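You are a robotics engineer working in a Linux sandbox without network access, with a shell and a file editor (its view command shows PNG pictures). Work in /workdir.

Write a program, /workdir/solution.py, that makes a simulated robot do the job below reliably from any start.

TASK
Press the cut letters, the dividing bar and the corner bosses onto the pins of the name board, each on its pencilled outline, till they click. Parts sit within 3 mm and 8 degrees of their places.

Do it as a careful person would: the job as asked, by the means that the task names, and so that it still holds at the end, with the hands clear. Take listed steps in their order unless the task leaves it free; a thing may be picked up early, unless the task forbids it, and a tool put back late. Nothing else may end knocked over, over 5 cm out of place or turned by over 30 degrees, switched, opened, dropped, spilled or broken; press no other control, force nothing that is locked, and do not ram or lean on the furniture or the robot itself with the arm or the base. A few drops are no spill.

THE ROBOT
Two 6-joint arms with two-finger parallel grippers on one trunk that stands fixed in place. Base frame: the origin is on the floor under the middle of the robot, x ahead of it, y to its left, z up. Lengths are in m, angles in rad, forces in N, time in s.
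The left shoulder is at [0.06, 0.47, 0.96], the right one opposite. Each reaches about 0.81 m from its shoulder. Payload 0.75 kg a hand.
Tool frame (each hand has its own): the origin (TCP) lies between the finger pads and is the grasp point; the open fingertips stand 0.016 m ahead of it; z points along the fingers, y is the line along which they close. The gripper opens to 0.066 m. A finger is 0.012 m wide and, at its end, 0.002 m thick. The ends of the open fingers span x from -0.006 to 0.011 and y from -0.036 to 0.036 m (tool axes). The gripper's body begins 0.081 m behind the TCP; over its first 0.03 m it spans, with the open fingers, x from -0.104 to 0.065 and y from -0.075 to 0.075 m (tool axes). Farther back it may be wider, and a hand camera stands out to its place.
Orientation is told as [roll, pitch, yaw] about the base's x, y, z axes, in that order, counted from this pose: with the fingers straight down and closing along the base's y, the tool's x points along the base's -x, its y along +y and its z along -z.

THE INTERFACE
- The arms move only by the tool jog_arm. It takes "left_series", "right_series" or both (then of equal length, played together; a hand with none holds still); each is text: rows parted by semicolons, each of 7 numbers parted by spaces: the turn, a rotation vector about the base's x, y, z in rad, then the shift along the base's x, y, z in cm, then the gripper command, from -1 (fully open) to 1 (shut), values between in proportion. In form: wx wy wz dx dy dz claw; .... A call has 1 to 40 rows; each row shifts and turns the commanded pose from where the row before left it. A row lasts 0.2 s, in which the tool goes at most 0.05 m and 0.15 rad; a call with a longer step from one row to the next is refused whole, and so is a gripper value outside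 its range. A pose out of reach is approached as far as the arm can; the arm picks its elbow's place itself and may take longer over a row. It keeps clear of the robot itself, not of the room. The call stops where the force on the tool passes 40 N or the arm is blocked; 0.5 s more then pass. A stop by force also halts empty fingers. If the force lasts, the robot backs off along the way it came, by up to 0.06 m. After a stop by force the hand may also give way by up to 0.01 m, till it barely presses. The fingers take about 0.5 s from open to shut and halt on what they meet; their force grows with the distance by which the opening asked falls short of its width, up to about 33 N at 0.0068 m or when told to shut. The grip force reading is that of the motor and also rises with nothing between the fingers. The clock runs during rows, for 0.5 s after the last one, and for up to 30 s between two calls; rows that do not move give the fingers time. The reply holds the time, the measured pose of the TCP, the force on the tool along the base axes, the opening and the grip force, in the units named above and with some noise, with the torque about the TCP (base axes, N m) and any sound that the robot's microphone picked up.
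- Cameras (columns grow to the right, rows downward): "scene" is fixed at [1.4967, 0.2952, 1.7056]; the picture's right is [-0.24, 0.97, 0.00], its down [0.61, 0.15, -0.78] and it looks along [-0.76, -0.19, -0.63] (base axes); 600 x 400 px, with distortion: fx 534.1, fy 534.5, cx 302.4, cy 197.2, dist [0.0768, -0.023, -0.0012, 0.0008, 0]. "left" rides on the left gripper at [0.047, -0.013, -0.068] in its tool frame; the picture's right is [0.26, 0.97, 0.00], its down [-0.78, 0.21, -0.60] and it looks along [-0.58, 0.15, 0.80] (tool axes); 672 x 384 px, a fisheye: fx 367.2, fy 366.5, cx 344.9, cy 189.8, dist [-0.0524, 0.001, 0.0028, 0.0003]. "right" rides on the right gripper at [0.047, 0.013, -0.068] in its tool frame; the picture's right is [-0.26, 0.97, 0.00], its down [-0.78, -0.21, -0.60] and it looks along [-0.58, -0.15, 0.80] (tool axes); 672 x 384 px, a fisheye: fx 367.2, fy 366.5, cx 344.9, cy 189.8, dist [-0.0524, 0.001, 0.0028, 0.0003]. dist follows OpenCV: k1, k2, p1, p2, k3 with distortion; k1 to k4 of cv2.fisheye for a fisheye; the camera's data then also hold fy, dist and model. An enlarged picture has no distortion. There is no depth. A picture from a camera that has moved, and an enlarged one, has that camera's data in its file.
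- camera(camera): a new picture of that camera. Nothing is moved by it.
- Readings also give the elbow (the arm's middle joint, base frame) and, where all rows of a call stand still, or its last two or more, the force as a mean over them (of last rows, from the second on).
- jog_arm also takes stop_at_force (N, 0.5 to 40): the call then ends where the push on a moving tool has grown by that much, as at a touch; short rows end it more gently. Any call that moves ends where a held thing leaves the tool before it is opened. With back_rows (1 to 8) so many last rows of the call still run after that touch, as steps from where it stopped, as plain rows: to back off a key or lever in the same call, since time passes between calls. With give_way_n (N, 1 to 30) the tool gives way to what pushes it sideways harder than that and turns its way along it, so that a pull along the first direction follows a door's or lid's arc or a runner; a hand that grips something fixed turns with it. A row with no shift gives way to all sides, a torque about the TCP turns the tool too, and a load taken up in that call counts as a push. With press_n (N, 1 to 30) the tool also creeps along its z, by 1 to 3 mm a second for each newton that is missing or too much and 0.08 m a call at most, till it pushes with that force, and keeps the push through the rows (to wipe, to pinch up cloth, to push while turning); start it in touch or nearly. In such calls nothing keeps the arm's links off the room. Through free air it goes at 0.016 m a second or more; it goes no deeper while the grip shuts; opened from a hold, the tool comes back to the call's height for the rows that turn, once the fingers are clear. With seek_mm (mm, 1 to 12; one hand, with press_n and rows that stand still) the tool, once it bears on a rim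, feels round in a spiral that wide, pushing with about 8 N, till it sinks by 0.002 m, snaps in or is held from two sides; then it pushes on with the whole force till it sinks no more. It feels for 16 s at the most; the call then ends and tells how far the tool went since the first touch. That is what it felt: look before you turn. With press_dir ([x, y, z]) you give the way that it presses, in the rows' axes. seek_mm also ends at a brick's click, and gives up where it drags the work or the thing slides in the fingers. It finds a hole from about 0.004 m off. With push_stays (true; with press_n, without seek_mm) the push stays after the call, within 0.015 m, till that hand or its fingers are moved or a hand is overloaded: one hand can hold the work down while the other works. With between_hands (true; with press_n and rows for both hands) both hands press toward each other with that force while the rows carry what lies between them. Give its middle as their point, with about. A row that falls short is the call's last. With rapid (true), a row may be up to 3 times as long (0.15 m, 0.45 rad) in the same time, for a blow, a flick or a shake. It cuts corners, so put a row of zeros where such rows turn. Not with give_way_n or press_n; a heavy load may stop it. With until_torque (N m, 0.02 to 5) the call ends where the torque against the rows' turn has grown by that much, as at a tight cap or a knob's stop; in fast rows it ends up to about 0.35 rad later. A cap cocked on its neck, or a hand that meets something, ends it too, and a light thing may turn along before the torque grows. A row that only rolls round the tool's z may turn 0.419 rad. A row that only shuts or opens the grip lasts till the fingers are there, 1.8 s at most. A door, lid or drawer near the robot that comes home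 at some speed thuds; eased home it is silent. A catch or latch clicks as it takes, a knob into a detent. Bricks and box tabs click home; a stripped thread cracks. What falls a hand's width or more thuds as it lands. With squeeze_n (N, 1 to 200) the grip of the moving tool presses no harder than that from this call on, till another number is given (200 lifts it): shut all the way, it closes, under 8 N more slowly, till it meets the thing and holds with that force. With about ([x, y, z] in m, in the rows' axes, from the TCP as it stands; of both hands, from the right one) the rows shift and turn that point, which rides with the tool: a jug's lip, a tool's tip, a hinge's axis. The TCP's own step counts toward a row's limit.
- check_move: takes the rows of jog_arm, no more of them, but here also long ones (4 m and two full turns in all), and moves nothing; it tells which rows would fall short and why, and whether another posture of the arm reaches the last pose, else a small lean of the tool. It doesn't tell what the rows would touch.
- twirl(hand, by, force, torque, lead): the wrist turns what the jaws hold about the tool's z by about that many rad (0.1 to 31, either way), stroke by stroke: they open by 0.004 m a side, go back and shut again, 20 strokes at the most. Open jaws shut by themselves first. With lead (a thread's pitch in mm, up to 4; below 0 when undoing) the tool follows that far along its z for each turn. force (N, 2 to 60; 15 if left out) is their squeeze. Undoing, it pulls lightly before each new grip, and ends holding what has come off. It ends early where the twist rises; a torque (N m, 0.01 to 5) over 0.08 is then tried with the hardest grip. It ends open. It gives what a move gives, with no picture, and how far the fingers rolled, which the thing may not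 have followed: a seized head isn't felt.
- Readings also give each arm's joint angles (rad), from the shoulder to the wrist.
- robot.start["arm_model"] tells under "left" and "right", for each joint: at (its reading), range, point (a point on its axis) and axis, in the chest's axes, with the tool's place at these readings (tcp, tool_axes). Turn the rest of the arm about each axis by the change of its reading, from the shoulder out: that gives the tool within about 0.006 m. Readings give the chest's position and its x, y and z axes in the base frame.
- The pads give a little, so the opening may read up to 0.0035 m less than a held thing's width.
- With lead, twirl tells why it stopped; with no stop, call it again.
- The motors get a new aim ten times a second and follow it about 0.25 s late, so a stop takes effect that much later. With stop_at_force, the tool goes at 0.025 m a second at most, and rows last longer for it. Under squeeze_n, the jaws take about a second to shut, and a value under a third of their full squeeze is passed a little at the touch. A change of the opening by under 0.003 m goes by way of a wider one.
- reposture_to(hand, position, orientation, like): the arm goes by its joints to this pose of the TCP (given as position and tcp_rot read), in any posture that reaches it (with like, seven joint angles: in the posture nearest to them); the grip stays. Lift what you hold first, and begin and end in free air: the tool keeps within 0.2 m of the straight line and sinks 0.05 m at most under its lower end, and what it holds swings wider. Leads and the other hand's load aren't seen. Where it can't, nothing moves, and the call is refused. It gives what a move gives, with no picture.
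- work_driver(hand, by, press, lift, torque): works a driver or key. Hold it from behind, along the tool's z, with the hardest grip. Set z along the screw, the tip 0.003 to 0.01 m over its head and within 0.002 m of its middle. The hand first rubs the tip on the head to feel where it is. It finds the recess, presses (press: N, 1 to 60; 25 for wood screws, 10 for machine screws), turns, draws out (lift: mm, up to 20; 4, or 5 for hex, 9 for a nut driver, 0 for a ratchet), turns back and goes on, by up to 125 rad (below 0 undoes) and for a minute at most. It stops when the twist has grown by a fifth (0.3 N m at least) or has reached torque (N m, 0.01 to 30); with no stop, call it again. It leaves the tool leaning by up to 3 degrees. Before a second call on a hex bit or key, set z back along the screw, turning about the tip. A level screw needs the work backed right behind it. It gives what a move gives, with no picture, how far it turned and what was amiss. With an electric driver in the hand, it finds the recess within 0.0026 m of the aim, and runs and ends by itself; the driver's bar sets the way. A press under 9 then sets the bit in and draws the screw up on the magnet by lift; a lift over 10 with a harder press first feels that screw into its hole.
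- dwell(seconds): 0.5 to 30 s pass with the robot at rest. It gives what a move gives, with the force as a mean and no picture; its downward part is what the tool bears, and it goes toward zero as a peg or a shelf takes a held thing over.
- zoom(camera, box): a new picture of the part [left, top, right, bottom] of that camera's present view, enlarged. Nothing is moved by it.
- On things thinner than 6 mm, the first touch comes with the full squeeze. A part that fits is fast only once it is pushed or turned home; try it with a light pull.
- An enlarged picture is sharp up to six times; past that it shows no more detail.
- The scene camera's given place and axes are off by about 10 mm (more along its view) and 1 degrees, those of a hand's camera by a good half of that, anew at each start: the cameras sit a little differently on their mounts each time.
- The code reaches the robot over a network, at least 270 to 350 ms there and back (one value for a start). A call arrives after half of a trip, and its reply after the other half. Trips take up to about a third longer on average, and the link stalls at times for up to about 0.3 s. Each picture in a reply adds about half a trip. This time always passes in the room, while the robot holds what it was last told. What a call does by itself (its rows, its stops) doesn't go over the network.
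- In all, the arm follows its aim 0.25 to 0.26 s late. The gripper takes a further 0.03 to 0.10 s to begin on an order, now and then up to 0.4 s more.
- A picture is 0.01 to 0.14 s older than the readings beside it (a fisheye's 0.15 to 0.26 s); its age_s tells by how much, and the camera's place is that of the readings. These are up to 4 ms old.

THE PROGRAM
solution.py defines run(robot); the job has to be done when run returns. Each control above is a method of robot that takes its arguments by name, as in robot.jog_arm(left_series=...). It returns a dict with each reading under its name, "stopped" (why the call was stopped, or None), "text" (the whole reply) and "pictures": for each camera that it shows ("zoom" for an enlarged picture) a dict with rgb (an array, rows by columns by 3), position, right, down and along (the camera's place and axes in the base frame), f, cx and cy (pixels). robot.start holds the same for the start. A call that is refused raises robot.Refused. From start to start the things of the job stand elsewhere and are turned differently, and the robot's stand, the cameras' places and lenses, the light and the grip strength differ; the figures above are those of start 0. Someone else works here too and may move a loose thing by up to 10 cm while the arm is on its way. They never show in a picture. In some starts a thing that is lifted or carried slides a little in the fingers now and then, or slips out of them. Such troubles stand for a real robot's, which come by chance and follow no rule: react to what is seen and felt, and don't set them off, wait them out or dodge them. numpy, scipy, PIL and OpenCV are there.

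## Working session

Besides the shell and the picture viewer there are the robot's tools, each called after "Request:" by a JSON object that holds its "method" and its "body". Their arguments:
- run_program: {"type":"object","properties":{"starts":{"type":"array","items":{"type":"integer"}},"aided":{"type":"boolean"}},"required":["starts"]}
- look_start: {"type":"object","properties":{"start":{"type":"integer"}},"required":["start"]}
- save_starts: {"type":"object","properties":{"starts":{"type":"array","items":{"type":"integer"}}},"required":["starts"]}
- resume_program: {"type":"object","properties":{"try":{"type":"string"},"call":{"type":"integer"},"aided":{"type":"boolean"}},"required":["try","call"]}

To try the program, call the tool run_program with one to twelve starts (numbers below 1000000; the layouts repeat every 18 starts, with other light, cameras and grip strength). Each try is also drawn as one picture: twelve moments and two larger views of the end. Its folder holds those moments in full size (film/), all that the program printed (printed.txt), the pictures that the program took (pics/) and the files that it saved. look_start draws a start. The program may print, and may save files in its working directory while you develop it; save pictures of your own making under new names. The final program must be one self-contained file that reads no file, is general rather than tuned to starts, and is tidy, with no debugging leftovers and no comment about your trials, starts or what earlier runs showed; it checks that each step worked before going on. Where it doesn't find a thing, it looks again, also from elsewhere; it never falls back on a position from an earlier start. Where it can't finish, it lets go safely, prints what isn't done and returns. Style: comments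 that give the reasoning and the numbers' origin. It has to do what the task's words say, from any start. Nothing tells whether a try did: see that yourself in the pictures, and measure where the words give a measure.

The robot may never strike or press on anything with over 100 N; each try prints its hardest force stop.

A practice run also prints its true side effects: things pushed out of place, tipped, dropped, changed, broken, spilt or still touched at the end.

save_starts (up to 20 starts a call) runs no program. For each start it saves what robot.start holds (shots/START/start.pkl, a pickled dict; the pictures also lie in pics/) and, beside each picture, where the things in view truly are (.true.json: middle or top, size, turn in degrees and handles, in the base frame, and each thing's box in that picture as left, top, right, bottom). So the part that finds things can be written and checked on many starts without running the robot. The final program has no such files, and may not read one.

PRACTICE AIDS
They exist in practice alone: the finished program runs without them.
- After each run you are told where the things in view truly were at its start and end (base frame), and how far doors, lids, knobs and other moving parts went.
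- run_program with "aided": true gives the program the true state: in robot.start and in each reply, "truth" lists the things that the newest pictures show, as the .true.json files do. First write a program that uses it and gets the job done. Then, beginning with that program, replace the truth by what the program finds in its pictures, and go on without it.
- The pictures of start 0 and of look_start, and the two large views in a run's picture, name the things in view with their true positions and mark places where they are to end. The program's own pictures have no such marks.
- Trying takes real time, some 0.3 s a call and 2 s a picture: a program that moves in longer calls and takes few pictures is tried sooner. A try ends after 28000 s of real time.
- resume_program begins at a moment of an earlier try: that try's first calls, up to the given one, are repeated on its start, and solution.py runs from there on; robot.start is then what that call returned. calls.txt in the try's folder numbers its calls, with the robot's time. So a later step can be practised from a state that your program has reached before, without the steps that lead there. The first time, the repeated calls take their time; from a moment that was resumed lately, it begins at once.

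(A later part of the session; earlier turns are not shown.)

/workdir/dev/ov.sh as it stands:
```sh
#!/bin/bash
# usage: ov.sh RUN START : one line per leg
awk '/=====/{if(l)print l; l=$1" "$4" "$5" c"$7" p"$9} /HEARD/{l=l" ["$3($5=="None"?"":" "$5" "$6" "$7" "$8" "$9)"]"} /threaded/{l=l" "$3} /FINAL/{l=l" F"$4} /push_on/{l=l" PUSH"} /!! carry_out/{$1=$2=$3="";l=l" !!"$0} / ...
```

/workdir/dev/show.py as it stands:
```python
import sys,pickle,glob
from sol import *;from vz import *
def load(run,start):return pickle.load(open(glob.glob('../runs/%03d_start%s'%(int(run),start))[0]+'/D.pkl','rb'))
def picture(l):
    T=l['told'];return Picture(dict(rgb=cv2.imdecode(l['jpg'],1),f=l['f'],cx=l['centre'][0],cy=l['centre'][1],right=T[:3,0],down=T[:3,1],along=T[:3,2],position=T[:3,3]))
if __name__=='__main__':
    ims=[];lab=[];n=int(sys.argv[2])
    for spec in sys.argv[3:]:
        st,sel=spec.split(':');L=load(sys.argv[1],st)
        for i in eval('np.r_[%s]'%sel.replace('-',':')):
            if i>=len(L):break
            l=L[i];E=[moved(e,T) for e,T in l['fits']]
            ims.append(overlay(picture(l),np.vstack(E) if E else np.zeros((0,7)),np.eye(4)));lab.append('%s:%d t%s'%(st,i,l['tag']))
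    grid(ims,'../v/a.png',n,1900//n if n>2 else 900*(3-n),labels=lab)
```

Request:
{"method": "run_program", "body": {"starts": [110,111,118], "aided": false}}

```text
start 110: the program ran to its end; ended at 2022 s after 1161 calls; force stops 1, the hardest at 40 N; side effects: none; picture: runs/038_start110/film.png
truly, at the start (base frame, m): name board middle [0.515, 0.135, 0.75], turned -87.0 degrees; cut letter middle [0.619, -0.085, 0.746], turned -131.0 degrees; cut letter middle [0.397, 0.495, 0.746], turned 167.0 degrees; cut letter middle [0.481, -0.119, 0.746], turned 117.0 degrees; cut letter middle [0.491, -0.318, 0.746], turned -82.0 degrees; cut letter middle [0.384, -0.294, 0.746], turned -121.0 degrees; cut letter middle [0.608, 0.388, 0.746], turned 121.0 degrees; cut letter middle [0.427, 0.366, 0.746], turned -96.0 degrees; cut letter middle [0.544, 0.501, 0.746], turned 122.0 degrees; dividing bar middle [0.465, -0.235, 0.746], turned 0.0 degrees; corner boss middle [0.459, -0.061, 0.748], turned 118.0 degrees; corner boss middle [0.374, -0.081, 0.748], turned -177.0 degrees; corner boss middle [0.37, 0.364, 0.748], turned -172.0 degrees; corner boss middle [0.543, 0.394, 0.748], turned -126.0 degrees; clip jaw middle [0.62, 0.487, 0.754], turned to -0.0 degrees (shut 0.0, open 40.0); binder clip middle [0.625, 0.485, 0.748], turned 160.0 degrees
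truly, at the end (base frame, m): name board middle [0.494, 0.128, 0.75], turned -85.0 degrees; cut letter middle [0.526, 0.212, 0.758], turned -86.0 degrees; cut letter middle [0.539, 0.149, 0.758], turned -86.0 degrees; cut letter middle [0.533, 0.096, 0.758], turned -85.0 degrees; cut letter middle [0.548, 0.046, 0.758], turned -85.0 degrees; cut letter middle [0.439, 0.224, 0.758], turned -85.0 degrees; cut letter middle [0.436, 0.164, 0.758], turned -86.0 degrees; cut letter middle [0.45, 0.085, 0.758], turned -85.0 degrees; cut letter middle [0.446, 0.014, 0.758], turned 94.0 degrees; dividing bar middle [0.494, 0.128, 0.758], turned 95.0 degrees; corner boss middle [0.586, -0.011, 0.761], turned 93.0 degrees; corner boss middle [0.426, -0.024, 0.761], turned -155.0 degrees; corner boss middle [0.402, 0.267, 0.761], turned 177.0 degrees; corner boss middle [0.562, 0.28, 0.761], turned -153.0 degrees
truly, parts that move: clip jaw turns from 0 (shut) to 40 (open) degrees: -0 at the start, -0 to -0 on the way, -0 at the end
Trying again: the left camera shows no o where it was.
Trying again: the bar met something above its spot.
Trying again: the bar met something above its spot.
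Trying again: the bar met something above its spot.
Letting go where it is: the bar met something above its spot.
All 13 parts are pressed on.
sim 2021 real 2811

start 111: the program ran to its end; ended at 1434 s after 910 calls; force stops 0; side effects: none; picture: runs/038_start111/film.png
truly, at the start (base frame, m): name board middle [0.424, 0.184, 0.75], turned -93.0 degrees; cut letter middle [0.321, -0.117, 0.746], turned 8.0 degrees; cut letter middle [0.501, 0.459, 0.746], turned 80.0 degrees; cut letter middle [0.431, -0.129, 0.746], turned 20.0 degrees; cut letter middle [0.337, -0.269, 0.746], turned -108.0 degrees; cut letter middle [0.431, -0.032, 0.746], turned -159.0 degrees; cut letter middle [0.337, 0.417, 0.746], turned -26.0 degrees; cut letter middle [0.429, 0.542, 0.746], turned 3.0 degrees; cut letter middle [0.332, 0.544, 0.746], turned 45.0 degrees; dividing bar middle [0.402, -0.183, 0.746], turned 0.0 degrees; corner boss middle [0.319, -0.019, 0.748], turned 8.0 degrees; corner boss middle [0.532, -0.263, 0.748], turned -162.0 degrees; corner boss middle [0.401, 0.418, 0.748], turned 115.0 degrees; corner boss middle [0.497, 0.382, 0.748], turned -149.0 degrees; set square middle [0.593, 0.376, 0.741], turned 102.0 degrees; clip jaw middle [0.57, 0.537, 0.754], turned to -0.0 degrees (shut 0.0, open 40.0)
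truly, at the end (base frame, m): name board middle [0.421, 0.185, 0.75], turned -93.0 degrees; cut letter middle [0.464, 0.264, 0.758], turned -93.0 degrees; cut letter middle [0.469, 0.2, 0.758], turned -93.0 degrees; cut letter middle [0.456, 0.149, 0.758], turned -94.0 degrees; cut letter middle [0.463, 0.097, 0.758], turned -93.0 degrees; cut letter middle [0.379, 0.288, 0.758], turned -93.0 degrees; cut letter middle [0.368, 0.229, 0.758], turned -93.0 degrees; cut letter middle [0.372, 0.149, 0.758], turned -93.0 degrees; cut letter middle [0.358, 0.079, 0.758], turned -94.0 degrees; dividing bar middle [0.421, 0.185, 0.758], turned 87.0 degrees; corner boss middle [0.333, 0.043, 0.761], turned 23.0 degrees; corner boss middle [0.493, 0.035, 0.761], turned -125.0 degrees; corner boss middle [0.508, 0.327, 0.761], turned 132.0 degrees; corner boss middle [0.349, 0.335, 0.761], turned -162.0 degrees
truly, parts that move: clip jaw turns from 0 (shut) to 40 (open) degrees: -0 at the start, -0 to -0 on the way, -0 at the end
Trying again: the left camera shows no na where it was.
All 13 parts are pressed on.
sim 1434 real 2117

start 118: the program ran to its end; ended at 1721 s after 1068 calls; force stops 0; side effects: none; picture: runs/038_start118/film.png
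truly, at the start (base frame, m): name board middle [0.451, 0.17, 0.75], turned -93.0 degrees; cut letter middle [0.54, -0.31, 0.746], turned 149.0 degrees; cut letter middle [0.525, 0.56, 0.746], turned -177.0 degrees; cut letter middle [0.47, -0.13, 0.746], turned 79.0 degrees; cut letter middle [0.486, -0.055, 0.746], turned -83.0 degrees; cut letter middle [0.629, 0.035, 0.746], turned 115.0 degrees; cut letter middle [0.624, 0.329, 0.747], turned -142.0 degrees; cut letter middle [0.585, 0.404, 0.746], turned 2.0 degrees; cut letter middle [0.408, 0.427, 0.746], turned -11.0 degrees; dividing bar middle [0.47, -0.239, 0.746], turned -3.0 degrees; corner boss middle [0.569, -0.101, 0.748], turned 59.0 degrees; corner boss middle [0.394, -0.042, 0.748], turned 106.0 degrees; corner boss middle [0.384, 0.512, 0.748], turned -74.0 degrees; corner boss middle [0.458, 0.467, 0.748], turned -114.0 degrees; clip jaw middle [0.62, 0.487, 0.754], turned to -0.0 degrees (shut 0.0, open 40.0); binder clip middle [0.625, 0.485, 0.748], turned 160.0 degrees
truly, at the end (base frame, m): name board middle [0.448, 0.174, 0.75], turned -93.0 degrees; cut letter middle [0.491, 0.253, 0.758], turned -93.0 degrees; cut letter middle [0.496, 0.189, 0.758], turned -93.0 degrees; cut letter middle [0.386, 0.067, 0.758], turned 88.0 degrees; cut letter middle [0.491, 0.086, 0.758], turned -93.0 degrees; cut letter middle [0.673, -0.025, 0.746], turned -92.0 degrees; cut letter middle [0.395, 0.217, 0.758], turned -92.0 degrees; cut letter middle [0.4, 0.137, 0.758], turned -92.0 degrees; cut letter middle [0.483, 0.137, 0.758], turned 87.0 degrees; dividing bar middle [0.448, 0.174, 0.758], turned 87.0 degrees; corner boss middle [0.522, 0.024, 0.761], turned 68.0 degrees; corner boss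 middle [0.362, 0.031, 0.761], turned 119.0 degrees; corner boss middle [0.535, 0.316, 0.761], turned -147.0 degrees; corner boss middle [0.375, 0.323, 0.761], turned -136.0 degrees
truly, parts that move: clip jaw turns from 0 (shut) to 40 (open) degrees: -0 at the start, -0 to -0 on the way, -0 at the end
Trying again: the fingers did not shut to the width of the ni.
Looking again: a part is missing or out of reach.
Looking again: a part is missing or out of reach.
Looking again: a part is missing or out of reach.
Trying again: the bar did not go onto its pins.
Not pressed on: ni.
sim 1721 real 2579
```

```bash
cd /workdir/dev; bash ov.sh 38 118; echo; grep -n "ni" ../runs/038_start118/trace.txt | head -20 | cut -c1-220; echo; bash ov.sh 38 110 | tail -16
```

```text
123 right aa c6.2 pNone
197 left o c0.1 p2 True [snap] F0.10
288 right o c0.3 p7 True [snap] F0.09
375 left la c0.6 p5 True [snap] F0.34
451 left ya c0.5 p6 True [snap] F0.33
521 left aa c0.8 p0 True [snap] F0.29
595 left da c1.2 p3 True [snap] F0.23
676 left na c1.4 p1 True [snap] F0.46
750 left ni c5.5 p4 !!   the fingers did not shut to the width of the ni
990 right bar c5.4 pNone
1102 left bar c0.3 p8 False False !!   the bar did not go onto its pins
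1250 left bar c2.5 p8 False True [snap] F0.37
1421 left boss c0.1 p11 True [snap] F0.54
1494 left boss c0.1 p9 True [snap] F0.53
1563 left boss c0.2 p12 True [snap] F0.48
1634 right boss c1.9 p10 True [snap] F0.39

46:  123     stock [('bar', 465, -234, 743, 177), ('o', 463, -125, 741, 79), ('ni', 621, 42, 742, 116), ('boss', 446, 472, 742, 0), ('ya', 574, 410, 742, 2), ('o', 396, 432, 741, 169), ('da', 479, -50, 742, -82), ('boss'
55:  179     opening 33.6 of 34.7 held-grip [ 0.   -0.01  0.    0.26  0.05  0.83]
73:  226     opening 31.5 of 33.2 held-grip [-0.01 -0.06  0.    0.58 -0.16  0.16]
152:  314     opening 31.1 of 32.9 held-grip [-0.02  0.18 -0.   -0.63 -0.06 -0.65]
233:  403     opening 33.6 of 34.8 held-grip [-0.03 -0.19 -0.    1.37 -0.24  1.22]
295:  470     opening 42.5 of 43.6 held-grip [ 0.06 -0.21  0.   -0.04 -0.01  1.27]
359:  543     opening 33.6 of 34.7 held-grip [-0.01  0.08 -0.    0.83  0.15  1.22]
421:  621     opening 40.7 of 42.1 held-grip [-0.    0.03 -0.    0.65  0.    0.39]
490:  694     opening 51.1 of 52.2 held-grip [-0.06 -0.22 -0.    0.52 -0.14  0.47]
551:  750  carry_out ===== left ni cost 5.5 place 4 from [621.12  41.55 742.31] to [-101.   -47.5    0. ] lean 39 real 1178
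561:  785    !! take the fingers did not shut to the width of the ni
562:  785   !! carry_out the fingers did not shut to the width of the ni
568:  795    stock [('bar', 465, -234, 743, 177), ('ni', 666, -18, 742, -91), ('boss', 446, 473, 742, 0), ('boss', 372, 517, 742, 0), ('boss', 562, -95, 742, 0), ('boss', 387, -37, 742, 0)] missing [] board [  439.89   1
573:  795    stock [('bar', 465, -234, 743, 177), ('ni', 666, -18, 742, -91), ('boss', 446, 473, 742, 0), ('boss', 372, 517, 742, 0), ('boss', 562, -95, 742, 0), ('boss', 387, -37, 742, 0)] missing [] board [  439.89   1
620:  990     stock [('bar', 465, -234, 743, 177), ('ni', 667, -19, 743, -92), ('boss', 448, 472, 742, 0), ('boss', 374, 516, 742, 0), ('boss', 388, -38, 742, 0), ('boss', 563, -95, 742, 0)] missing [] board [  440.71   
625:  990    stock [('bar', 465, -234, 743, 177), ('ni', 667, -19, 743, -92), ('boss', 448, 472, 742, 0), ('boss', 374, 516, 742, 0), ('boss', 563, -96, 742, 0), ('boss', 388, -38, 742, 0)] missing [] board [  440.71   1
636: 1081     opening 10.6 of 12.0 held-grip [-0.    0.37 -0.   -1.42 -0.   -0.18]
653: 1129     opening 10.9 of 12.0 held-grip [ 0.   -0.26  0.   -0.78 -0.   -0.06]
792: 1250    stock [('bar', 360, -91, 741, 87), ('ni', 667, -19, 742, -92), ('boss', 448, 472, 741, 0), ('boss', 374, 516, 741, 0), ('boss', 563, -95, 742, 0), ('boss', 388, -38, 741, 0)] missing [] board [  439.48   178
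801: 1285     opening 10.8 of 12.0 held-grip [-0.    0.05 -0.   -1.3  -0.    0.54]

581 left la c0.5 p5 True [snap] F0.29
666 left ya c0.8 p6 True [snap] F0.15
728 left aa c1.0 p0 True [snap] F0.45
834 left na c1.6 p1 True [snap] F0.18
914 left ni c2.2 p4 True [snap] slid F0.35
1000 right da c6.9 pNone
1056 left da c1.6 p3 True [snap] slid F0.23
1143 right bar c5.4 pNone !!   the bar met something above its spot
1217 right bar c7.6 pNone !!   the bar met something above its spot
1294 right bar c9.6 pNone !!   the bar met something above its spot [None stopped in row 1 (right]
1498 right bar c11.6 pNone
1558 left bar c0.3 p8 True [snap] F0.19
1654 left boss c0.1 p11 True [snap] F0.45
1728 left boss c0.2 p9 True [snap] F0.20
1788 right boss c0.2 p12 True [snap] F0.30
1896 right boss c4.2 p10 True [snap] [pop] F0.20 PUSH [snap] F0.35
```

View /workdir/runs/038_start118/film.png

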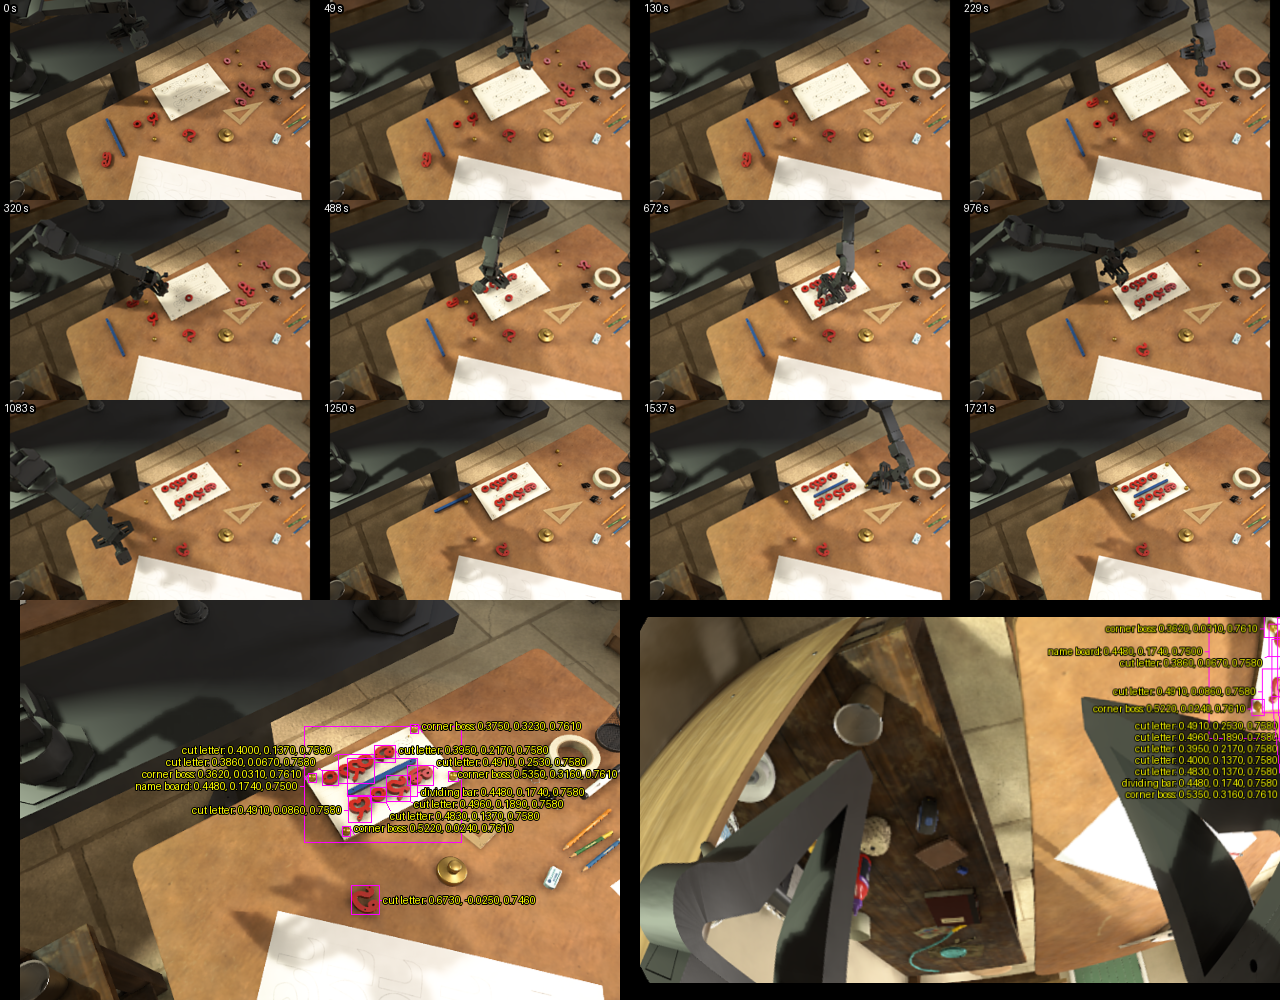

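```bash
cd /workdir; cat src/60_grips.py src/70_planning.py
```

```text
# ---------------------------------------------------------------------------------------------
# Where a part can be pinched.
# ---------------------------------------------------------------------------------------------

PINCH = np.array([1.1, 0, 13.5]) * MM       # the middle of the fingertips, in the tool frame


def find_pinches(shape, short):
    """Rows of x, y, heading, width and flaw; the fingers close across the heading.

    A pinch is good where the two fingertips meet the walls squarely and opposite each other, so
    that closing doesn't turn the part, and near the middle, so that pressing doesn't tip it.
    With `short`, pinches about that far short of the middle are sought.
    """
    if shape is BAR:    # anywhere between its holes, though the far one gets harder to aim
        return np.array([(x * MM, 0, 0, 12 * MM, (x / 35) ** 2) for x in (-50, -25, 0, 25, 50)])
    points, tangents = shape.outline[:, :2], shape.outline[:, 3:5]
    middle, rows = shape.holes[:, :2].mean(0), []
    for heading in np.arange(0, 360 / len(shape.turns), 5) * DEG:
        axes = about(2, heading)[:2, :2]
        along, across = (points @ axes).T
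        best = None
        for offset in middle @ axes[:, 0] + np.arange(-16, 17) * MM:
            strip = np.flatnonzero(np.abs(along - offset) < 4 * MM)
            swept = (along > offset - 14 * MM) & (along < offset + 7 * MM)
            if len(strip) < 4:
                continue
            ends = strip[[across[strip].argmin(), across[strip].argmax()]]
            width = np.diff(across[ends])[0]
            skew = np.abs(tangents[ends] @ axes[:, 1]).max()
            # The finger above the tip stands back by 0.1 mm a mm; more of the part must not stick out.
            beyond = (np.abs(across - across[ends].mean()) - width / 2
                      - 0.1 * np.maximum(offset - along - 4 * MM, 0))[swept].max()
            flats = [along[strip][np.abs(across[strip] - across[end]) < 0.1 * MM] for end in ends]
            apart = max(flats[0].min() - flats[1].max(), flats[1].min() - flats[0].max(), 0)
            off_middle = offset + short - middle @ axes[:, 0]
            flaw = ((skew / 0.25) ** 2 + (apart / width / 0.12) ** 2 + (off_middle / (12 * MM)) ** 2
                    + (max(beyond, 0) / (0.5 * MM)) ** 2)
            if 10 * MM < width < 54 * MM and flaw < 3 and (best is None or flaw < best[-1]):
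                best = (*(axes @ (offset, across[ends].mean())), heading, width, flaw)
        if best:
            rows.append(best)
    return np.array(rows)


def grip_pose(pinch, lean):
    """The tool's pose in the part's frame. At 7.5 mm the fingertips stay 2 to 4 mm off the ground."""
    rotation = leaning(pinch[2], lean)
    return frame(rotation, np.r_[pinch[:2], 7.5 * MM] - rotation @ PINCH)


def between_pads(held, grip):
    """The nearest pose, in the tool frame, that shut fingers allow: they centre and square the part."""
    pinch = frame(position=PINCH)
    free = change_between(pinch, held @ grip @ pinch) * (0, 1, 0, 1, 0, 1)
    return pinch @ nudge(free) @ inverse(grip @ pinch)


class Grips:
    """All the ways to hold a shape.

    The hand leans to reach farther. For the last 15 mm it also pinches the part's near end and
    leans till its bracket is 10 mm off the table; that is kept for when nothing else will do.
    """
    LEANS, STRETCHED = np.array([10, 17, 24, 30, 35, 39]) * DEG, np.array([39, 43, 46]) * DEG

    def __init__(self, shape):
        rows = list(itertools.product(find_pinches(shape, 0), self.LEANS))
        self.plain = slice(len(rows))
        rows += itertools.product(find_pinches(shape, min(0.4 * shape.radius, 12 * MM)), self.STRETCHED)
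        self.poses = np.array([grip_pose(*row) for row in rows])
        self.widths = np.array([pinch[3] for pinch, _ in rows])
        self.flaws = np.array([pinch[4] + abs(lean - 28 * DEG) / (30 * DEG) for pinch, lean in rows])
        self.flaws[self.plain.stop:] += 4


GRIPS = {shape: Grips(shape) for shape in (*SHAPES.values(), TOPPLED, UPTURNED)}

# Points all over a finger's lower end, as rows of x, y, z and the share of the way from its pad to
# its back; and points along the underside of the hand's body.
FINGER_POINTS = np.array([(*np.array([(1 - u) * (1 - v), (1 - u) * v, u * (1 - v), u * v])
                           @ (FINGER_TIP + FINGER_TAPER * length * MM), v)
                          for length in (0, 5, 10, 16, 24)
                          for u in np.linspace(0, 1, 4) for v in (0, 0.5, 1)])
BODY_POINTS = np.array([(x, y * half, z) for y in np.linspace(-1, 1, 7) for x, half, z in (
    (-104, 40, -102), (-70, 57, -92), (-35, 75, -81), (15, 75, -81), (65, 75, -81), (65, 35, -55))]) * MM


def finger_sweep(openings, further):
    """For each opening, points (tool frame) in the space that the fingers sweep in opening further."""
    one = FINGER_POINTS[:, :3] + (openings[:, None] + further * FINGER_POINTS[:, 3])[..., None] * (0, 0.5, 0)
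    return np.concatenate([one, one * (1, -1, 1)], -2)


# ---------------------------------------------------------------------------------------------
# Planning. A part is held the same way from where it lies to where it goes. Where no grip suits
# both ends, or one arm can't reach both, it is laid down on the way and taken up anew.
# ---------------------------------------------------------------------------------------------

# Costs are in points: 1 is a slight drawback, and a plan above NO_GOOD isn't tried.
SHUN_COST, NEAR_COST, RELAY_COST, DRAG_COST, HIT_COST, NO_GOOD = 2.0, 3.0, 5.0, 12.0, 40.0, 150.0
ROOM_TO_TAKE, ROOM_TO_LEAVE = 12 * MM, 5 * MM       # how much wider than a part the fingers open


def posture_cost(joints, fine):
    """Near a straight elbow or wrist, the joints' jitter grows to more than a pin hole forgives.

    The shoulder's range ends at 1.22 rad, but it can bind from 1.15 on, and pressing needs room.
    """
    _, shoulder, elbow, roll, pitch, twist = np.moveaxis(joints, -1, 0)
    cost = ((np.maximum((1.15 if fine else 0.85) - elbow, 0) / 0.17) ** 2
            + (np.maximum((0.7 if fine else 0.5) - pitch, 0) / 0.15) ** 2
            + (np.maximum(shoulder - 1.1, 0) / 0.03) ** 2
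            + (np.maximum(np.abs(twist) - 2.55, 0) / 0.3) ** 2 + 0.05 * np.abs(twist))
    within = ((elbow > 0.5) & (elbow < 2.9) & (pitch > 0.3) & (pitch < 2.05) & (np.abs(roll) < 2.2)
              & (np.abs(twist) < 2.95) & (np.abs(shoulder) < 1.205))
    return np.where(within, cost, np.inf)


class Leg:
    """One carry: the part is gripped at start @ grip and let go at board @ goal @ grip.

    `place` is the index in PLACES where the goal is one, and None at a stop on the way. With a
    `width` of 0 the part isn't pinched but dragged.
    """

    def __init__(self, cost, arm, part, grip, width, start, goal, place):
        self.cost, self.arm, self.part, self.grip, self.width = cost, arm, part, grip, width
        self.start, self.goal, self.place = start, goal, place


class Bench:
    """What lies where, and how a part can be brought to its place."""

    def __init__(self, survey, arms):
        self.survey, self.arms = survey, arms
        self.loose, self.seated = [], {}        # parts in the room; parts by their index in PLACES
        self.failed = []                        # legs that went wrong; the like of them is shunned
        self.clutter = np.zeros(MAP_SIZE, np.float32)
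        self.table_top = np.zeros(MAP_SIZE, np.float32)     # 1 between things seen lying on it

    def free_places(self, shape):
        return [index for index, place in enumerate(PLACES) if place[0] is shape and index not in self.seated]

    def seated_parts(self):
        return [Part(part.shape, self.survey.board() @ part.pose) for part in self.seated.values()]

    def parts(self):
        return self.seated_parts() + self.loose

    def obstacles(self):
        """The height over the table of what has nothing to do with the job."""
        raster = self.clutter.copy()
        raster[:round((BEAM_FRONT - BENCH_LOW[0]) / MM)] = BEAM_TOP - self.survey.table()
        return raster

    def heights(self, without=None):
        """The height of all things over the table, but for one part."""
        raster, board = self.obstacles(), self.survey.board()
        paint(raster, [board_outline(board)], BOARD_THICKNESS)
        for pin in carry(board, PINS):
            paint(raster, [pin[:2] + ellipse(PIN_RADIUS, PIN_RADIUS, 8)], BOARD_THICKNESS + PIN_HEIGHT)
        for part in self.parts():
            if part is not without:
                top = carry(part.pose, part.shape.corners)[:, 2].max() - self.survey.table()
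                paint(raster, part.outlines()[:1], top)
        return raster

    def supports(self):
        """The height of what a part may be laid on: the table, the board and seated letters."""
        raster = self.table_top - 1
        paint(raster, [board_outline(self.survey.board())], BOARD_THICKNESS)
        for part in self.seated_parts():
            if part.shape.kind == RED:
                paint(raster, part.outlines(), BOARD_THICKNESS + PART_HEIGHT)
        return -widened(-raster, 2 * MM)

    def hub(self, arm):
        """The spot closest to the arm that is 25 mm inside the known table top."""
        spots = grid_points(5 * MM, 0.0)
        spots = spots[lookup(widened(1 - self.table_top, 25 * MM), spots) == 0]
        return spots[np.linalg.norm(spots - SHOULDER[arm.name], axis=1).argmin()]

    def grip_costs(self, arm, shape, pose, layers, room, fine=False):
        """The cost and the wrist roll of holding a part at this pose, by turn of the part and by grip."""
        grips = GRIPS[shape]
        tools = (pose @ frame(about(2, np.array(shape.turns))))[:, None] @ grips.poses
        joints = self.survey.joints_for(arm, tools)
        costs = posture_cost(joints, fine)
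        possible = np.isfinite(costs)
        if layers and possible.any():
            widths = np.broadcast_to(grips.widths, costs.shape)[possible]
            fingers = finger_sweep(widths + ROOM_TO_LEAVE, room - ROOM_TO_LEAVE)
            points = np.concatenate([carry_all(tools[possible], fingers),
                                     carry_all(tools[possible], BODY_POINTS) - 8 * MM * UP], 1)
            for layer, cost in zip(layers, (HIT_COST, NEAR_COST)):
                sunk = (lookup(layer, points) + self.survey.table() - points[..., 2]).max(1)
                costs[possible] += cost * ramp(sunk, -MM, 3 * MM)
            costs[possible] += np.where(points[..., 2].min(1) < self.survey.table() - 10 * MM, np.inf, 0)
        if fine and shape is BOSS:      # leaning far out over a corner, the fingers hide the board's rim
            board = self.survey.board()
            outwards = board[:3, :2] @ unit(np.sign(carry(inverse(board), pose[:3, 3])[:2]))
            costs += 8 * ramp(tools[..., :3, 2] @ outwards, 0.5, 0.58)
        return costs, joints[..., 5]

    def relay_spots(self, shape, heights):
        """Poses at which the part would lie level, firmly and clear of other things, and their costs."""
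        spots = grid_points(15 * MM, 0.0)
        reach = [np.linalg.norm((spots - shoulder)[..., :2], axis=-1) for shoulder in SHOULDER.values()]
        sparse = (np.indices(spots.shape[:2]) % 3 == 0).all(0)
        spots = spots[(lookup(self.table_top, spots) > 0)
                      & ((np.max(reach, 0) < 0.71) | sparse & (np.min(reach, 0) < 0.6))]
        yaws = np.arange(0, 2 * np.pi / len(shape.turns), min(10 * MM / shape.radius, 20 * DEG))
        poses = frame(about(2, yaws), spots[:, None]).reshape(-1, 4, 4)
        points = carry_all(poses, shape.underside)
        under, nearby = (lookup(widened(heights, room), points).max(1) for room in (4 * MM, 10 * MM))
        borne = np.abs(lookup(self.supports(), points) - under[:, None]) < 0.5 * MM
        # It lies firmly if, whichever way it might tip, it is borne well beyond its middle.
        outwards = (shape.underside - shape.underside.mean(0))[:, :2] @ ellipse(1, 1, 12).T
        firm = np.all([(borne & (beyond > 0.4 * beyond.max())).any(1) for beyond in outwards.T], 0)
        on_letters = under > BOARD_THICKNESS + MM       # where a letter is hard to make out
        costs = 1.0 * (under > 0) + (nearby > under + MM) + on_letters * (2 if shape in (BAR, BOSS) else 15)
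        for leg in self.failed:
            near = np.linalg.norm((poses - self.survey.board() @ leg.goal)[:, :2, 3], axis=1) < 25 * MM
            costs += SHUN_COST * near * (leg.part.shape is shape)
        return shifted(poses, np.outer(self.survey.table() + under, UP))[firm], costs[firm]

    def ends(self, part):
        """The free places of a part, and their poses; a fallen boss is turned where it lies.

        The hand can tip it by 80 degrees at a time. Let go at a tilt of 100 degrees it comes to lie
        on its side, and from 20 degrees it drops onto its base.
        """
        if isinstance(part.shape, Fallen):
            tilt = about(1, (-20 if part.shape is TOPPLED else -100) * DEG)
            end = frame(tilt, -(BOSS.corners @ tilt[2]).min() * UP) @ inverse(part.shape.boss_pose)
            return [None] * 18, [part.pose @ level(0, 0, 0, turn * 20 * DEG) @ end for turn in range(18)]
        places = self.free_places(part.shape)
        return places, [self.survey.board() @ PLACES[place][1] for place in places]

    def lies_under_another(self, part):
        tops = carry(part.pose, part.shape.top_spots)
        return any((other.shape.distance(carry(inverse(other.pose), tops)) < 0).any()
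                   for other in self.loose if other.pose[2, 3] > part.pose[2, 3] + 4 * MM)

    def plan_drag(self, part, heights):
        """Shut fingertips on the near end of a flat part can draw it towards a shoulder."""
        shape, layer, legs = part.shape, widened(heights, 3 * MM), []
        tops = carry(part.pose, shape.top_spots)
        before = sum(leg.width == 0 and leg.part.shape is shape for leg in self.failed)
        for arm, side, length in itertools.product(self.arms, (-0.35, 0.35), (40 * MM, 20 * MM)):
            way = unit((SHOULDER[arm.name] - part.pose[:3, 3]) * (1, 1, 0))
            rotation = leaning(np.arctan2(-way[1], -way[0]) + side, 39 * DEG)
            tool = frame(rotation, tops[(tops @ way).argmax()] - rotation @ FINGER_TIP[0])
            points = np.vstack([carry(part.pose, shape.underside + 4 * MM * UP),
                                carry(tool, BODY_POINTS) - 8 * MM * UP])
            points = points + np.array([[[0.5]], [[1]]]) * length * way
            hit = (lookup(layer, points) + self.survey.table() > points[..., 2]).any()
            cost = (DRAG_COST * (1 + before) + HIT_COST * hit - length / (20 * MM)
                    + posture_cost(self.survey.joints_for(arm, tool), False))
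            legs.append(Leg(cost, arm, part, inverse(part.pose) @ tool, 0, part.pose,
                            inverse(self.survey.board()) @ shifted(part.pose, length * way), None))
        return min(legs, key=lambda leg: leg.cost)

    def plan(self, part, with_relays):
        """The first leg of the cheapest way to a place of this part, and how soon it should go.

        Parts that lie far out or change hands go while the board is empty: the hand has to lean low
        over it for the first, and where both arms reach is mostly on it.
        """
        shape, flaws, heights = part.shape, GRIPS[part.shape].flaws, self.heights(part)
        layers = [widened(heights, MM), widened(heights, 4 * MM)]
        (places, homes), board = self.ends(part), self.survey.board()
        spots, spot_costs = self.relay_spots(shape, heights) if with_relays else ([], [])

        def table(poses, room, fine=False):
            """Costs by pose, arm and grip."""
            return np.array([[self.grip_costs(arm, shape, pose, layers, room, fine)[0].min(0)
                              for arm in self.arms] for pose in poses], np.float32)

        taking, ending = table([part.pose], ROOM_TO_TAKE), table(homes, ROOM_TO_LEAVE, True)
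        taking += HIT_COST * self.lies_under_another(part)
        for leg in self.failed:
            if leg.part.shape is shape:
                alike = (GRIPS[shape].poses[:, :3, 1] @ leg.grip[:3, 1] > 0.97) & (
                    np.linalg.norm((GRIPS[shape].poses - leg.grip)[:, :3, 3], axis=1) < 2.5 * MM)
                unmoved = np.linalg.norm((leg.start - part.pose)[:3, 3]) < 20 * MM
                taking[0, self.arms.index(leg.arm)] += SHUN_COST * alike + SHUN_COST * unmoved
        ending = onward = ending + flaws
        if len(spots):
            passing = table(spots, ROOM_TO_TAKE)
            for _ in range(2):      # each round allows one more stop on the way
                rest = (passing + onward.min(0)).min((1, 2)) + spot_costs + RELAY_COST
                onward = np.concatenate([ending, passing + rest[:, None, None] + flaws / 2])
        total = taking + onward
        goal, arm, index = best = np.unravel_index(total.argmin(), total.shape)
        place, end = places[goal] if goal < len(places) else None, [*homes, *spots][goal]
        # A part that looks the same when turned is taken and put so that the wrist rolls little.
        (first, first_roll), (last, last_roll) = (
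            np.array(self.grip_costs(self.arms[arm], shape, *where))[..., index] for where in (
                (part.pose, layers, ROOM_TO_TAKE),
                (end, layers, ROOM_TO_TAKE) if place is None else (end, layers, ROOM_TO_LEAVE, True)))
        pairs = first[:, None] + last + 0.4 * np.abs(first_roll[:, None] - last_roll)
        start, end = (pose @ level(0, 0, 0, shape.turns[turn]) for pose, turn in zip(
            (part.pose, inverse(board) @ end), np.unravel_index(pairs.argmin(), pairs.shape)))
        one_arm = (taking.min((0, 2)) + ending.min((0, 2))).min()
        changes_hands = one_arm > taking.min() + ending.min() + RELAY_COST
        rank = (not over_board(board, part.pose[:3, 3]), taking.min() < 2, not changes_hands,
                ending.min() + min(total[best], 3))
        leg = Leg(total[best], self.arms[arm], part, GRIPS[shape].poses[index], GRIPS[shape].widths[index],
                  start, end, place)
        drag = self.plan_drag(part, heights) if shape.kind != BRASS else leg
        return drag if drag.cost < taking.min() else leg, rank

    def next_leg(self, parts):
        legs = []
        for leg, _ in sorted((self.plan(part, False) for part in parts), key=lambda plan: plan[1]):
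            legs.append(leg if leg.cost < RELAY_COST else self.plan(leg.part, True)[0])
            if legs[-1].cost < HIT_COST:
                break
        return min(legs, key=lambda leg: leg.cost)

    def reach_cost(self, board, places):
        """How awkward the postures at these places are, with the board like this."""
        def cost(arm, shape, home):
            costs = self.grip_costs(arm, shape, board @ home, None, 0, True)[0] + GRIPS[shape].flaws
            return costs[:, GRIPS[shape].plain].min(initial=NO_GOOD / 4)

        return sum(min(cost(arm, *place) for arm in self.arms) for place in places)

    def best_slide(self, places, slid, handle):
        """A shift of the board that brings these places within easy reach, or None.

        It is put no more than 33 mm from where it lay, and 23 mm towards the table's edge. Pressing
        makes it creep on by a millimetre a part, so from 37 mm it is drawn back. The line of the
        pull at the handle must pass near the board's middle, or it would turn.
        """
        board, others = self.survey.board(), self.clutter.copy()
        for part in self.loose:
            paint(others, [hull_of(carry(part.pose, part.shape.corners))], 1)
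        others, rim = widened(others, 8 * MM), trace([BOARD_CORNERS], 5 * MM)[:, :3]
        aims = [np.array([x, y, 0]) * MM for x, y in ((-23, 0), (-23, 23), (-23, -23), (-14, 30), (-14, -30),
                                                      (-23, 12), (-23, -12))]
        best, least = None, self.reach_cost(board, places) - 2
        if np.linalg.norm(slid) > 37 * MM:
            best = 31 * MM * unit(slid) - slid
            least = self.reach_cost(shifted(board, best), places) - 2
        for shift in aims - slid:
            blocked = lookup(others, carry_all(shifted(board, np.outer((0.5, 1), shift)), rim)).any()
            turning = abs(np.cross(handle - board[:3, 3], shift)[2]) > 60 * MM * 33 * MM
            if least > 0 and not blocked and not turning:
                cost = self.reach_cost(shifted(board, shift), places)
                if cost < least:
                    best, least = shift, cost
        return best
```

```bash
cd /workdir/dev; sed -n 551,568p ../runs/038_start118/trace.txt | cut -c1-200; echo; awk '$1>=1143 && $1<=1420' ../runs/038_start110/trace.txt | grep -v -E "search|fit \[[0-9], |stock" | cut -c1-190 | head -90
```

```text
  750  carry_out ===== left ni cost 5.5 place 4 from [621.12  41.55 742.31] to [-101.   -47.5    0. ] lean 39 real 1178
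  750   approach 
  766      pic 47
  766       search [2, 6] 0.79 255 [ 0.23  0.92 -0.32 -0.57  1.03 -0.46]
  766   take 
  772      settled 3 [ 1.98 -0.14  2.58] sag [  0.  32.   5.  11.  -2. -13.] F [-3.   1.  -3.3]
  775      settled 2 [-1.47  1.49 -0.95] sag [  0.  33.   3.  11.  -1. -13.] F [-4.4  2.9  2.8]
  778      settled 2 [ 0.66 -0.98  1.81] sag [  0.  35.   5.  11.  -1. -13.] F [ 6.9 -4.  -4. ]
  780      settled 2 [ 1.57 -0.12  2.66] sag [  0.  34.   6.  15.  -7. -19.] F [ 6.2 -3.7  7.4]
  783      settled 2 [-0.08  0.02 -1.18] sag [  0.  34.   2.  17.  -3. -16.] F [-12.1   5.9   3. ]
  785    !! take the fingers did not shut to the width of the ni
  785   !! carry_out the fingers did not shut to the width of the ni
  785  put_back 
  785   release 
  788  scene 
  795  take_stock 
  795   look_around 
  795    stock [('bar', 465, -234, 743, 177), ('ni', 666, -18, 742, -91), ('boss', 446, 473, 742, 0), ('boss', 372, 517, 742, 0), ('boss', 562, -95, 742, 0), ('boss', 387, -37, 742, 0)] missing [] boa

 1143      pic 63
 1143     FINAL beside 0.23 [ 0.01 -0.06]
 1143  carry_out ===== right bar cost 5.4 place None from [ 459.17 -232.43  742.59] to [  16.66 -134.29  -12.  ] lean 24 real 1728
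 1154   approach 
 1161      pic 64
 1161   take 
 1168      settled 3 [-1.03  0.05 -0.53] sag [ 3. 32.  2. -2.  1.  2.] F [11.   5.5 -4.2]
 1171      settled 2 [-0.89  0.26  1.06] sag [ 3. 31.  1. -2. -1.  3.] F [-7.3 -2.3  2. ]
 1172     opening 10.8 of 12.0 held-grip [ 0.   -0.21  0.    1.1   0.    1.08]
 1172   carry_to 
 1181      settled 1 [-0.52  1.56  1.47] sag [ 2. 37. -2.  1. 11.  5.] F [-5.  -8.   1.8]
 1181     pic 65
 1181   lay_down 
 1187      settled 3 [-0.78 -1.   -0.71] sag [ 1. 37. -6.  1. 12.  5.] F [ -8.3 -13.7   1.8]
 1190      settled 2 [-2.43 -4.13 -7.62] sag [ 1. 20. -4.  1.  9.  5.] F [ 5.6  7.5 12.7]
 1190    !! lay_down the bar met something above its spot
 1190   !! carry_out the bar met something above its spot
 1190  put_back 
 1190   carry_to 
 1199      settled 1 [ 0.27 -0.75 -0.56] sag [ 3. 30.  5. -2. -0.  3.] F [-11.   -5.    2.1]
 1199   lay_down 
 1203      settled 3 [-0.13 -0.08  2.04] sag [ 2. 31.  6. -2.  0.  3.] F [8.5 3.5 5.1]
 1206      settled 2 [-2.32 -1.35 -6.88] sag [ 2. 10.  6. -2.  4.  3.] F [-12.2  -6.4  16.1]
 1206    release 
 1210  scene 
 1217   look_around 
 1217    pic 66
 1217  carry_out ===== right bar cost 7.6 place None from [ 461.58 -232.69  742.63] to [200.8 -88.1 -12. ] lean 30 real 1836
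 1217   approach 
 1244      pic 67
 1244   take 
 1250      settled 3 [-0.93 -0.08 -1.04] sag [ 3. 30.  4. -3. -4.  1.] F [ 5.2  2.2 -4.3]
 1253      settled 2 [ 1.08 -0.08  0.4 ] sag [ 1. 30.  4. -3. -1.  1.] F [-2.9 -2.   2.4]
 1254     opening 10.7 of 12.0 held-grip [-0.    0.36 -0.   -0.98 -0.    0.84]
 1254   carry_to 
 1262      settled 1 [ 0.5  -1.04 -0.88] sag [ 1. 33. -0. -5.  1.  4.] F [-0.3  0.6  2.8]
 1262     pic 68
 1262   lay_down 
 1267      settled 3 [ 0.24 -0.64  0.41] sag [-2. 33. -1. -5.  0.  1.] F [2.4 0.5 4.6]
 1270      settled 2 [-0.97 -3.38 -7.19] sag [-2. 10.  4. -5.  3.  1.] F [ 1.4 -1.9 14.8]
 1270    !! lay_down the bar met something above its spot
 1270   !! carry_out the bar met something above its spot
 1270  put_back 
 1270   carry_to 
 1276      settled 1 [-0.06 -1.32 -0.91] sag [ 2. 30.  3. -4. -4.  4.] F [-9.4 -4.6  1.6]
 1276   lay_down 
 1280      settled 3 [-0.02 -1.08 -0.63] sag [ 2. 25.  5. -4. -5.  4.] F [-10.6  -3.9   4.6]
 1282      settled 2 [-0.31 -1.3  -5.43] sag [ 2.  9.  6. -4.  7.  4.] F [-6.7 -3.9 17. ]
 1282    release 
 1287  scene 
 1294   look_around 
 1294    pic 69
 1294  carry_out ===== right bar cost 9.6 place None from [ 460.72 -233.57  742.8 ] to [ -13.16 -131.22  -12.  ] lean 39 real 1932
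 1294   approach 
 1321      pic 70
 1321   take 
 1327      settled 3 [-0.02 -1.57  0.35] sag [ 2. 27.  1.  9.  0. -6.] F [-3.2 -3.5  4.4]
 1329      settled 2 [ 0.16  0.9  -0.19] sag [ 2. 26.  4.  5.  0.  0.] F [-5.9 -2.6  4. ]
 1330     opening 10.7 of 12.0 held-grip [-0.    0.4  -0.   -1.1  -0.   -0.45]
 1330   carry_to 
 1348      settled 1 [-0.45 -0.26 -2.67] sag [-0. 35. -6. -5.  7.  3.] F [1.1 1.4 2. ]
 1348     pic 71
 1348   lay_down 
 1353      settled 3 [ 0.62 -0.51  0.53] sag [ 0. 36. -7. -7.  5.  6.] F [ 6.7  9.4 -4.4]
 1356      settled 2 [-0.65 -2.06 -7.62] sag [ -1.  16. -14.  -2.   8.   8.] F [-4.6 -8.  11.3]
 1356    !! lay_down the bar met something above its spot
 1356   !! carry_out the bar met something above its spot
 1356  put_back 
 1356   carry_to 
 1374      settled 1 [2.6  1.12 3.49] sag [  0.  30.   3. -10.  -2.  13.] F [-4.8 -4.6  4.5]
 1374   lay_down 
 1377      settled 3 [-0.1   0.31 -0.27] sag [-1. 27.  5. -7. -2.  9.] F [-4.4 -4.6  5.2]
 1380      settled 2 [-4.8  -2.82 -8.39] sag [-1.  4. -5. -5.  3.  4.] F [-1.  -2.6 15. ]
 1380    !! lay_down the bar met something above its spot
 1380   release 
 1381      HEARD None STOP stopped in row 1 (right hand): the force on the tool passed its limit at 40 N (the readings are from after the stop); the commanded pose is now the measured one
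 1382    !! release the right arm stopped: stopped in row 1 (right hand): the force on the tool passed its limit at 40 N (the readings are from after the stop); the commanded pose is now the
 1382  measure_all 
 1382   scene 
 1392   calibrate 
 1406      pic 72
 1420      pic 73
```

```bash
cd /workdir/dev; awk '$1>=1172 && $1<=1182' ../runs/038_start110/trace.txt | cut -c1-150; awk '$1>=1262 && $1<=1263' ../runs/038_start110/trace.txt | cut -c1-150; echo; awk '$1>=1102 && $1<=1250' ../runs/038_start118/trace.txt | grep -v -E "stock|  c \[" | cut -c1-170 | head -75; grep -o "('na', [-0-9, ]*)" ../runs/038_start111/trace.txt | uniq; python3 show.py 38 3 110:64-66 110:68-69 
```

```text
 1172     opening 10.8 of 12.0 held-grip [ 0.   -0.21  0.    1.1   0.    1.08]
 1172   carry_to 
 1181      settled 1 [-0.52  1.56  1.47] sag [ 2. 37. -2.  1. 11.  5.] F [-5.  -8.   1.8]
 1181     pic 65
 1181      fit [3, 6] 0.99 141 [ 0.01 -0.97  0.26 -0.03 -1.61  6.12]
 1181   lay_down 
 1262      settled 1 [ 0.5  -1.04 -0.88] sag [ 1. 33. -0. -5.  1.  4.] F [-0.3  0.6  2.8]
 1262     pic 68
 1262      fit [3, 6] 0.99 144 [ 0.01 -0.08  0.28 -0.02 -1.63  4.1 ]
 1262   lay_down 

 1102  carry_out ===== left bar cost 0.3 place 8 from [359.7  -90.16 741.89] to [0. 0. 0.] lean 24 real 1704
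 1109   approach 
 1116      pic 60
 1116       search [3, 6] 0.92 330 [-0.02  0.04  0.21 -0.28 -1.18  1.53]
 1116   take 
 1122      settled 3 [ 0.82 -0.94  2.27] sag [ -3.  35.   9.   8.  -2. -12.] F [ 4.9 -7.4 -4.8]
 1125      settled 2 [-1.63  1.44 -2.18] sag [ -3.  29.   8.   8.   1. -12.] F [-3.2  3.6  3.2]
 1128      settled 2 [ 0.02  0.77 -0.1 ] sag [-2. 29.  8.  3.  2. -6.] F [-7.1 10.8  3. ]
 1129     opening 10.9 of 12.0 held-grip [ 0.   -0.26  0.   -0.78 -0.   -0.06]
 1129   carry_to 
 1137      settled 1 [0.17 0.15 0.36] sag [ -2.  32.   2.   4.   2. -11.] F [ 1.6 -1.8  3.2]
 1137   thread_on 
 1137    line_up 
 1137       pic 61
 1137        fit [3, 6] 0.89 79 [ 0.    0.04 -0.02 -0.   -0.21 -1.56]
 1137        fit [0, 1, 2, 6] 0.64 508 [-0.11  0.04  0.43 -4.4  -2.74  0.62]
 1137       pic 62 shares 0.60 [185, 184, 186, 162, 185] 0.31
 1137       bar [ 0.33 -0.12 -0.49  4.89  2.59 21.57] -> [ 0.14  1.09 -0.94  3.48  2.84 23.05] 
 1137       REL [ 0.14  1.09 -0.94  3.48  2.84 23.05] q [0.47 0.58 1.73 0.68 0.67 1.5 ]
 1143       settled 3 [-0.64  0.07 -0.08] sag [ 0. 31. -1.  0.  3. -7.] F [ 1.3 -1.   2.2]
 1145       settled 1 [ 1.54 -0.89 -0.11] sag [  0.  29.  -1.   0.   3. -12.] F [ 1.7 -0.9  2. ]
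 1151       pic 63
 1151        fit [3, 6] 0.89 79 [ 0.   -0.34 -0.21 -0.   -0.11 -1.12]
 1151        fit [0, 1, 2, 6] 0.62 421 [-0.09 -0.03  0.02  0.17 -0.13  0.45]
 1151       pic 64 shares 0.59 [192, 192, 192, 166, 192] 0.32
 1151       bar [-0.12 -0.27  0.26  0.64  0.24 10.85] -> [-0.31  3.76 -1.62 -1.19  1.13 13.49] 
 1151       REL [-0.31  3.76 -1.62 -1.19  1.13 13.49] q [0.46 0.59 1.75 0.74 0.64 1.45]
 1167       pic 65
 1167        fit [3, 6] 0.84 81 [-0.   -0.95 -0.51  0.    0.11 -1.74]
 1167        fit [0, 1, 2, 6] 0.64 430 [-0.11 -0.01  0.04 -0.11 -0.28  0.23]
 1167       pic 66 shares 0.58 [190, 190, 190, 164, 180] 0.3
 1167       bar [-1.45  0.3   1.75  0.23 -0.49 11.37] -> [-1.73  6.26 -0.86 -2.06  0.61 14.35] 
 1167       REL [-1.73  6.26 -0.86 -2.06  0.61 14.35] q [0.45 0.6  1.76 0.82 0.64 1.41]
 1176       pic 67
 1176        fit [3, 6] 0.80 81 [-0.01 -2.14 -0.85  0.01  0.36 -1.9 ]
 1176        fit [0, 1, 2, 6] 0.62 450 [-0.05  0.04  0.01  0.04 -0.25  0.3 ]
 1176       pic 68 shares 0.59 [188, 169, 192, 158, 198] 0.33
 1176       bar [-1.99  2.12  2.21  0.21 -0.83 12.74] -> [-2.01 -5.37  4.81  6.59 -1.83 10.08] 
 1176       REL [-2.01 -5.37  4.81  6.59 -1.83 10.08] q [0.44 0.6  1.78 0.88 0.64 1.36]
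 1179      pic 69
 1179       fit [3, 6] 0.80 79 [-0.    1.1   0.87  0.   -0.43 -0.24]
 1179       fit [0, 1, 2, 6] 0.62 447 [-0.05  0.03  0.01  0.04 -0.16  0.3 ]
 1179      pic 70 shares 0.58 [202, 195, 202, 176, 202] 0.33
 1179      bar [-1.89 -4.29  3.99  6.46 -1.65  9.68] -> [-2.08 -5.58  4.89  6.42 -2.15  9.47] 
 1179      REL [-2.08 -5.58  4.89  6.42 -2.15  9.47] q [0.44 0.6  1.78 0.88 0.64 1.36]
 1179     threaded False
 1183   thread_on 
 1183    line_up 
 1183       pic 71
 1183        fit [3, 6] 0.80 79 [-0.    1.06  0.98  0.   -0.49 -0.  ]
 1183        fit [0, 1, 2, 6] 0.64 605 [-0.04  0.02  0.03 -0.08 -0.02  0.36]
 1183       pic 72 shares 0.61 [191, 175, 190, 161, 190] 0.31
 1183       bar [-2.14 -4.16  4.74  4.72 -2.56 22.42] -> [-2.33 -4.62  5.24  4.44 -2.82 22.84] 
 1183       REL [-2.33 -4.62  5.24  4.44 -2.82 22.84] q [0.44 0.56 1.78 0.85 0.66 1.41]
 1189       settled 3 [-3.52  1.73 -1.28] sag [-2. 30.  3.  3.  4. -2.] F [-1.9  0.8 -4.8]
 1191       settled 1 [-2.04  1.21 -0.99] sag [ 1. 29. -1. -6. -1.  3.] F [ 2.7 -0.5  2.2]
 1197       pic 73
 1197        fit [3, 6] 0.80 79 [-0.    0.77  1.04  0.   -0.4  -0.11]
 1197        fit [0, 1, 2, 6] 0.62 440 [-0.03 -0.04 -0.03  0.06  0.05 -0.06]
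 1197       pic 74 shares 0.59 [195, 186, 194, 171, 194] 0.32
 1197       bar [ 0.24  0.91 -0.34  0.51  0.71 11.61] -> [ 0.07  4.15 -1.27 -1.17  1.29 14.48] 
 1197       REL [ 0.07  4.15 -1.27 -1.17  1.29 14.48] q [0.46 0.59 1.74 0.72 0.65 1.44]
 1207       pic 75
 1207        fit [3, 6] 0.79 80 [ 0.   -0.31  0.34 -0.   -0.08 -1.51]
 1207        fit [0, 1, 2, 6] 0.63 436 [-0.03 -0.01 -0.03 -0.07 -0.16 -0.02]
 1207       pic 76 shares 0.58 [195, 195, 195, 168, 195] 0.32
 1207       bar [-0.69  2.49  0.51  0.26  0.12 11.82] -> [-0.93  5.55 -0.8  -1.07  0.75 14.08] 
 1207       REL [-0.93  5.55 -0.8  -1.07  0.75 14.08] q [0.45 0.6  1.75 0.76 0.65 1.43]
 1223       pic 77
 1223        fit [3, 6] 0.78 80 [-0.   -1.23 -0.09  0.    0.12 -1.42]
 1223        fit [0, 1, 2, 6] 0.63 445 [-0.01  0.01  0.02 -0.02  0.03  0.15]
 1223       pic 78 shares 0.59 [192, 192, 202, 161, 183] 0.3
 1223       bar [-1.5   1.    0.84 -1.11 -1.14 11.47] -> [-1.63 -6.62  3.91  3.54 -2.56  8.6 ] 
 1223       REL [-1.63 -6.62  3.91  3.54 -2.56  8.6 ] q [0.43 0.6  1.77 0.86 0.65 1.34]
 1223      pic 79
('na', 495, 455, 742, 80)
('na', 411, 504, 742, 72)
```

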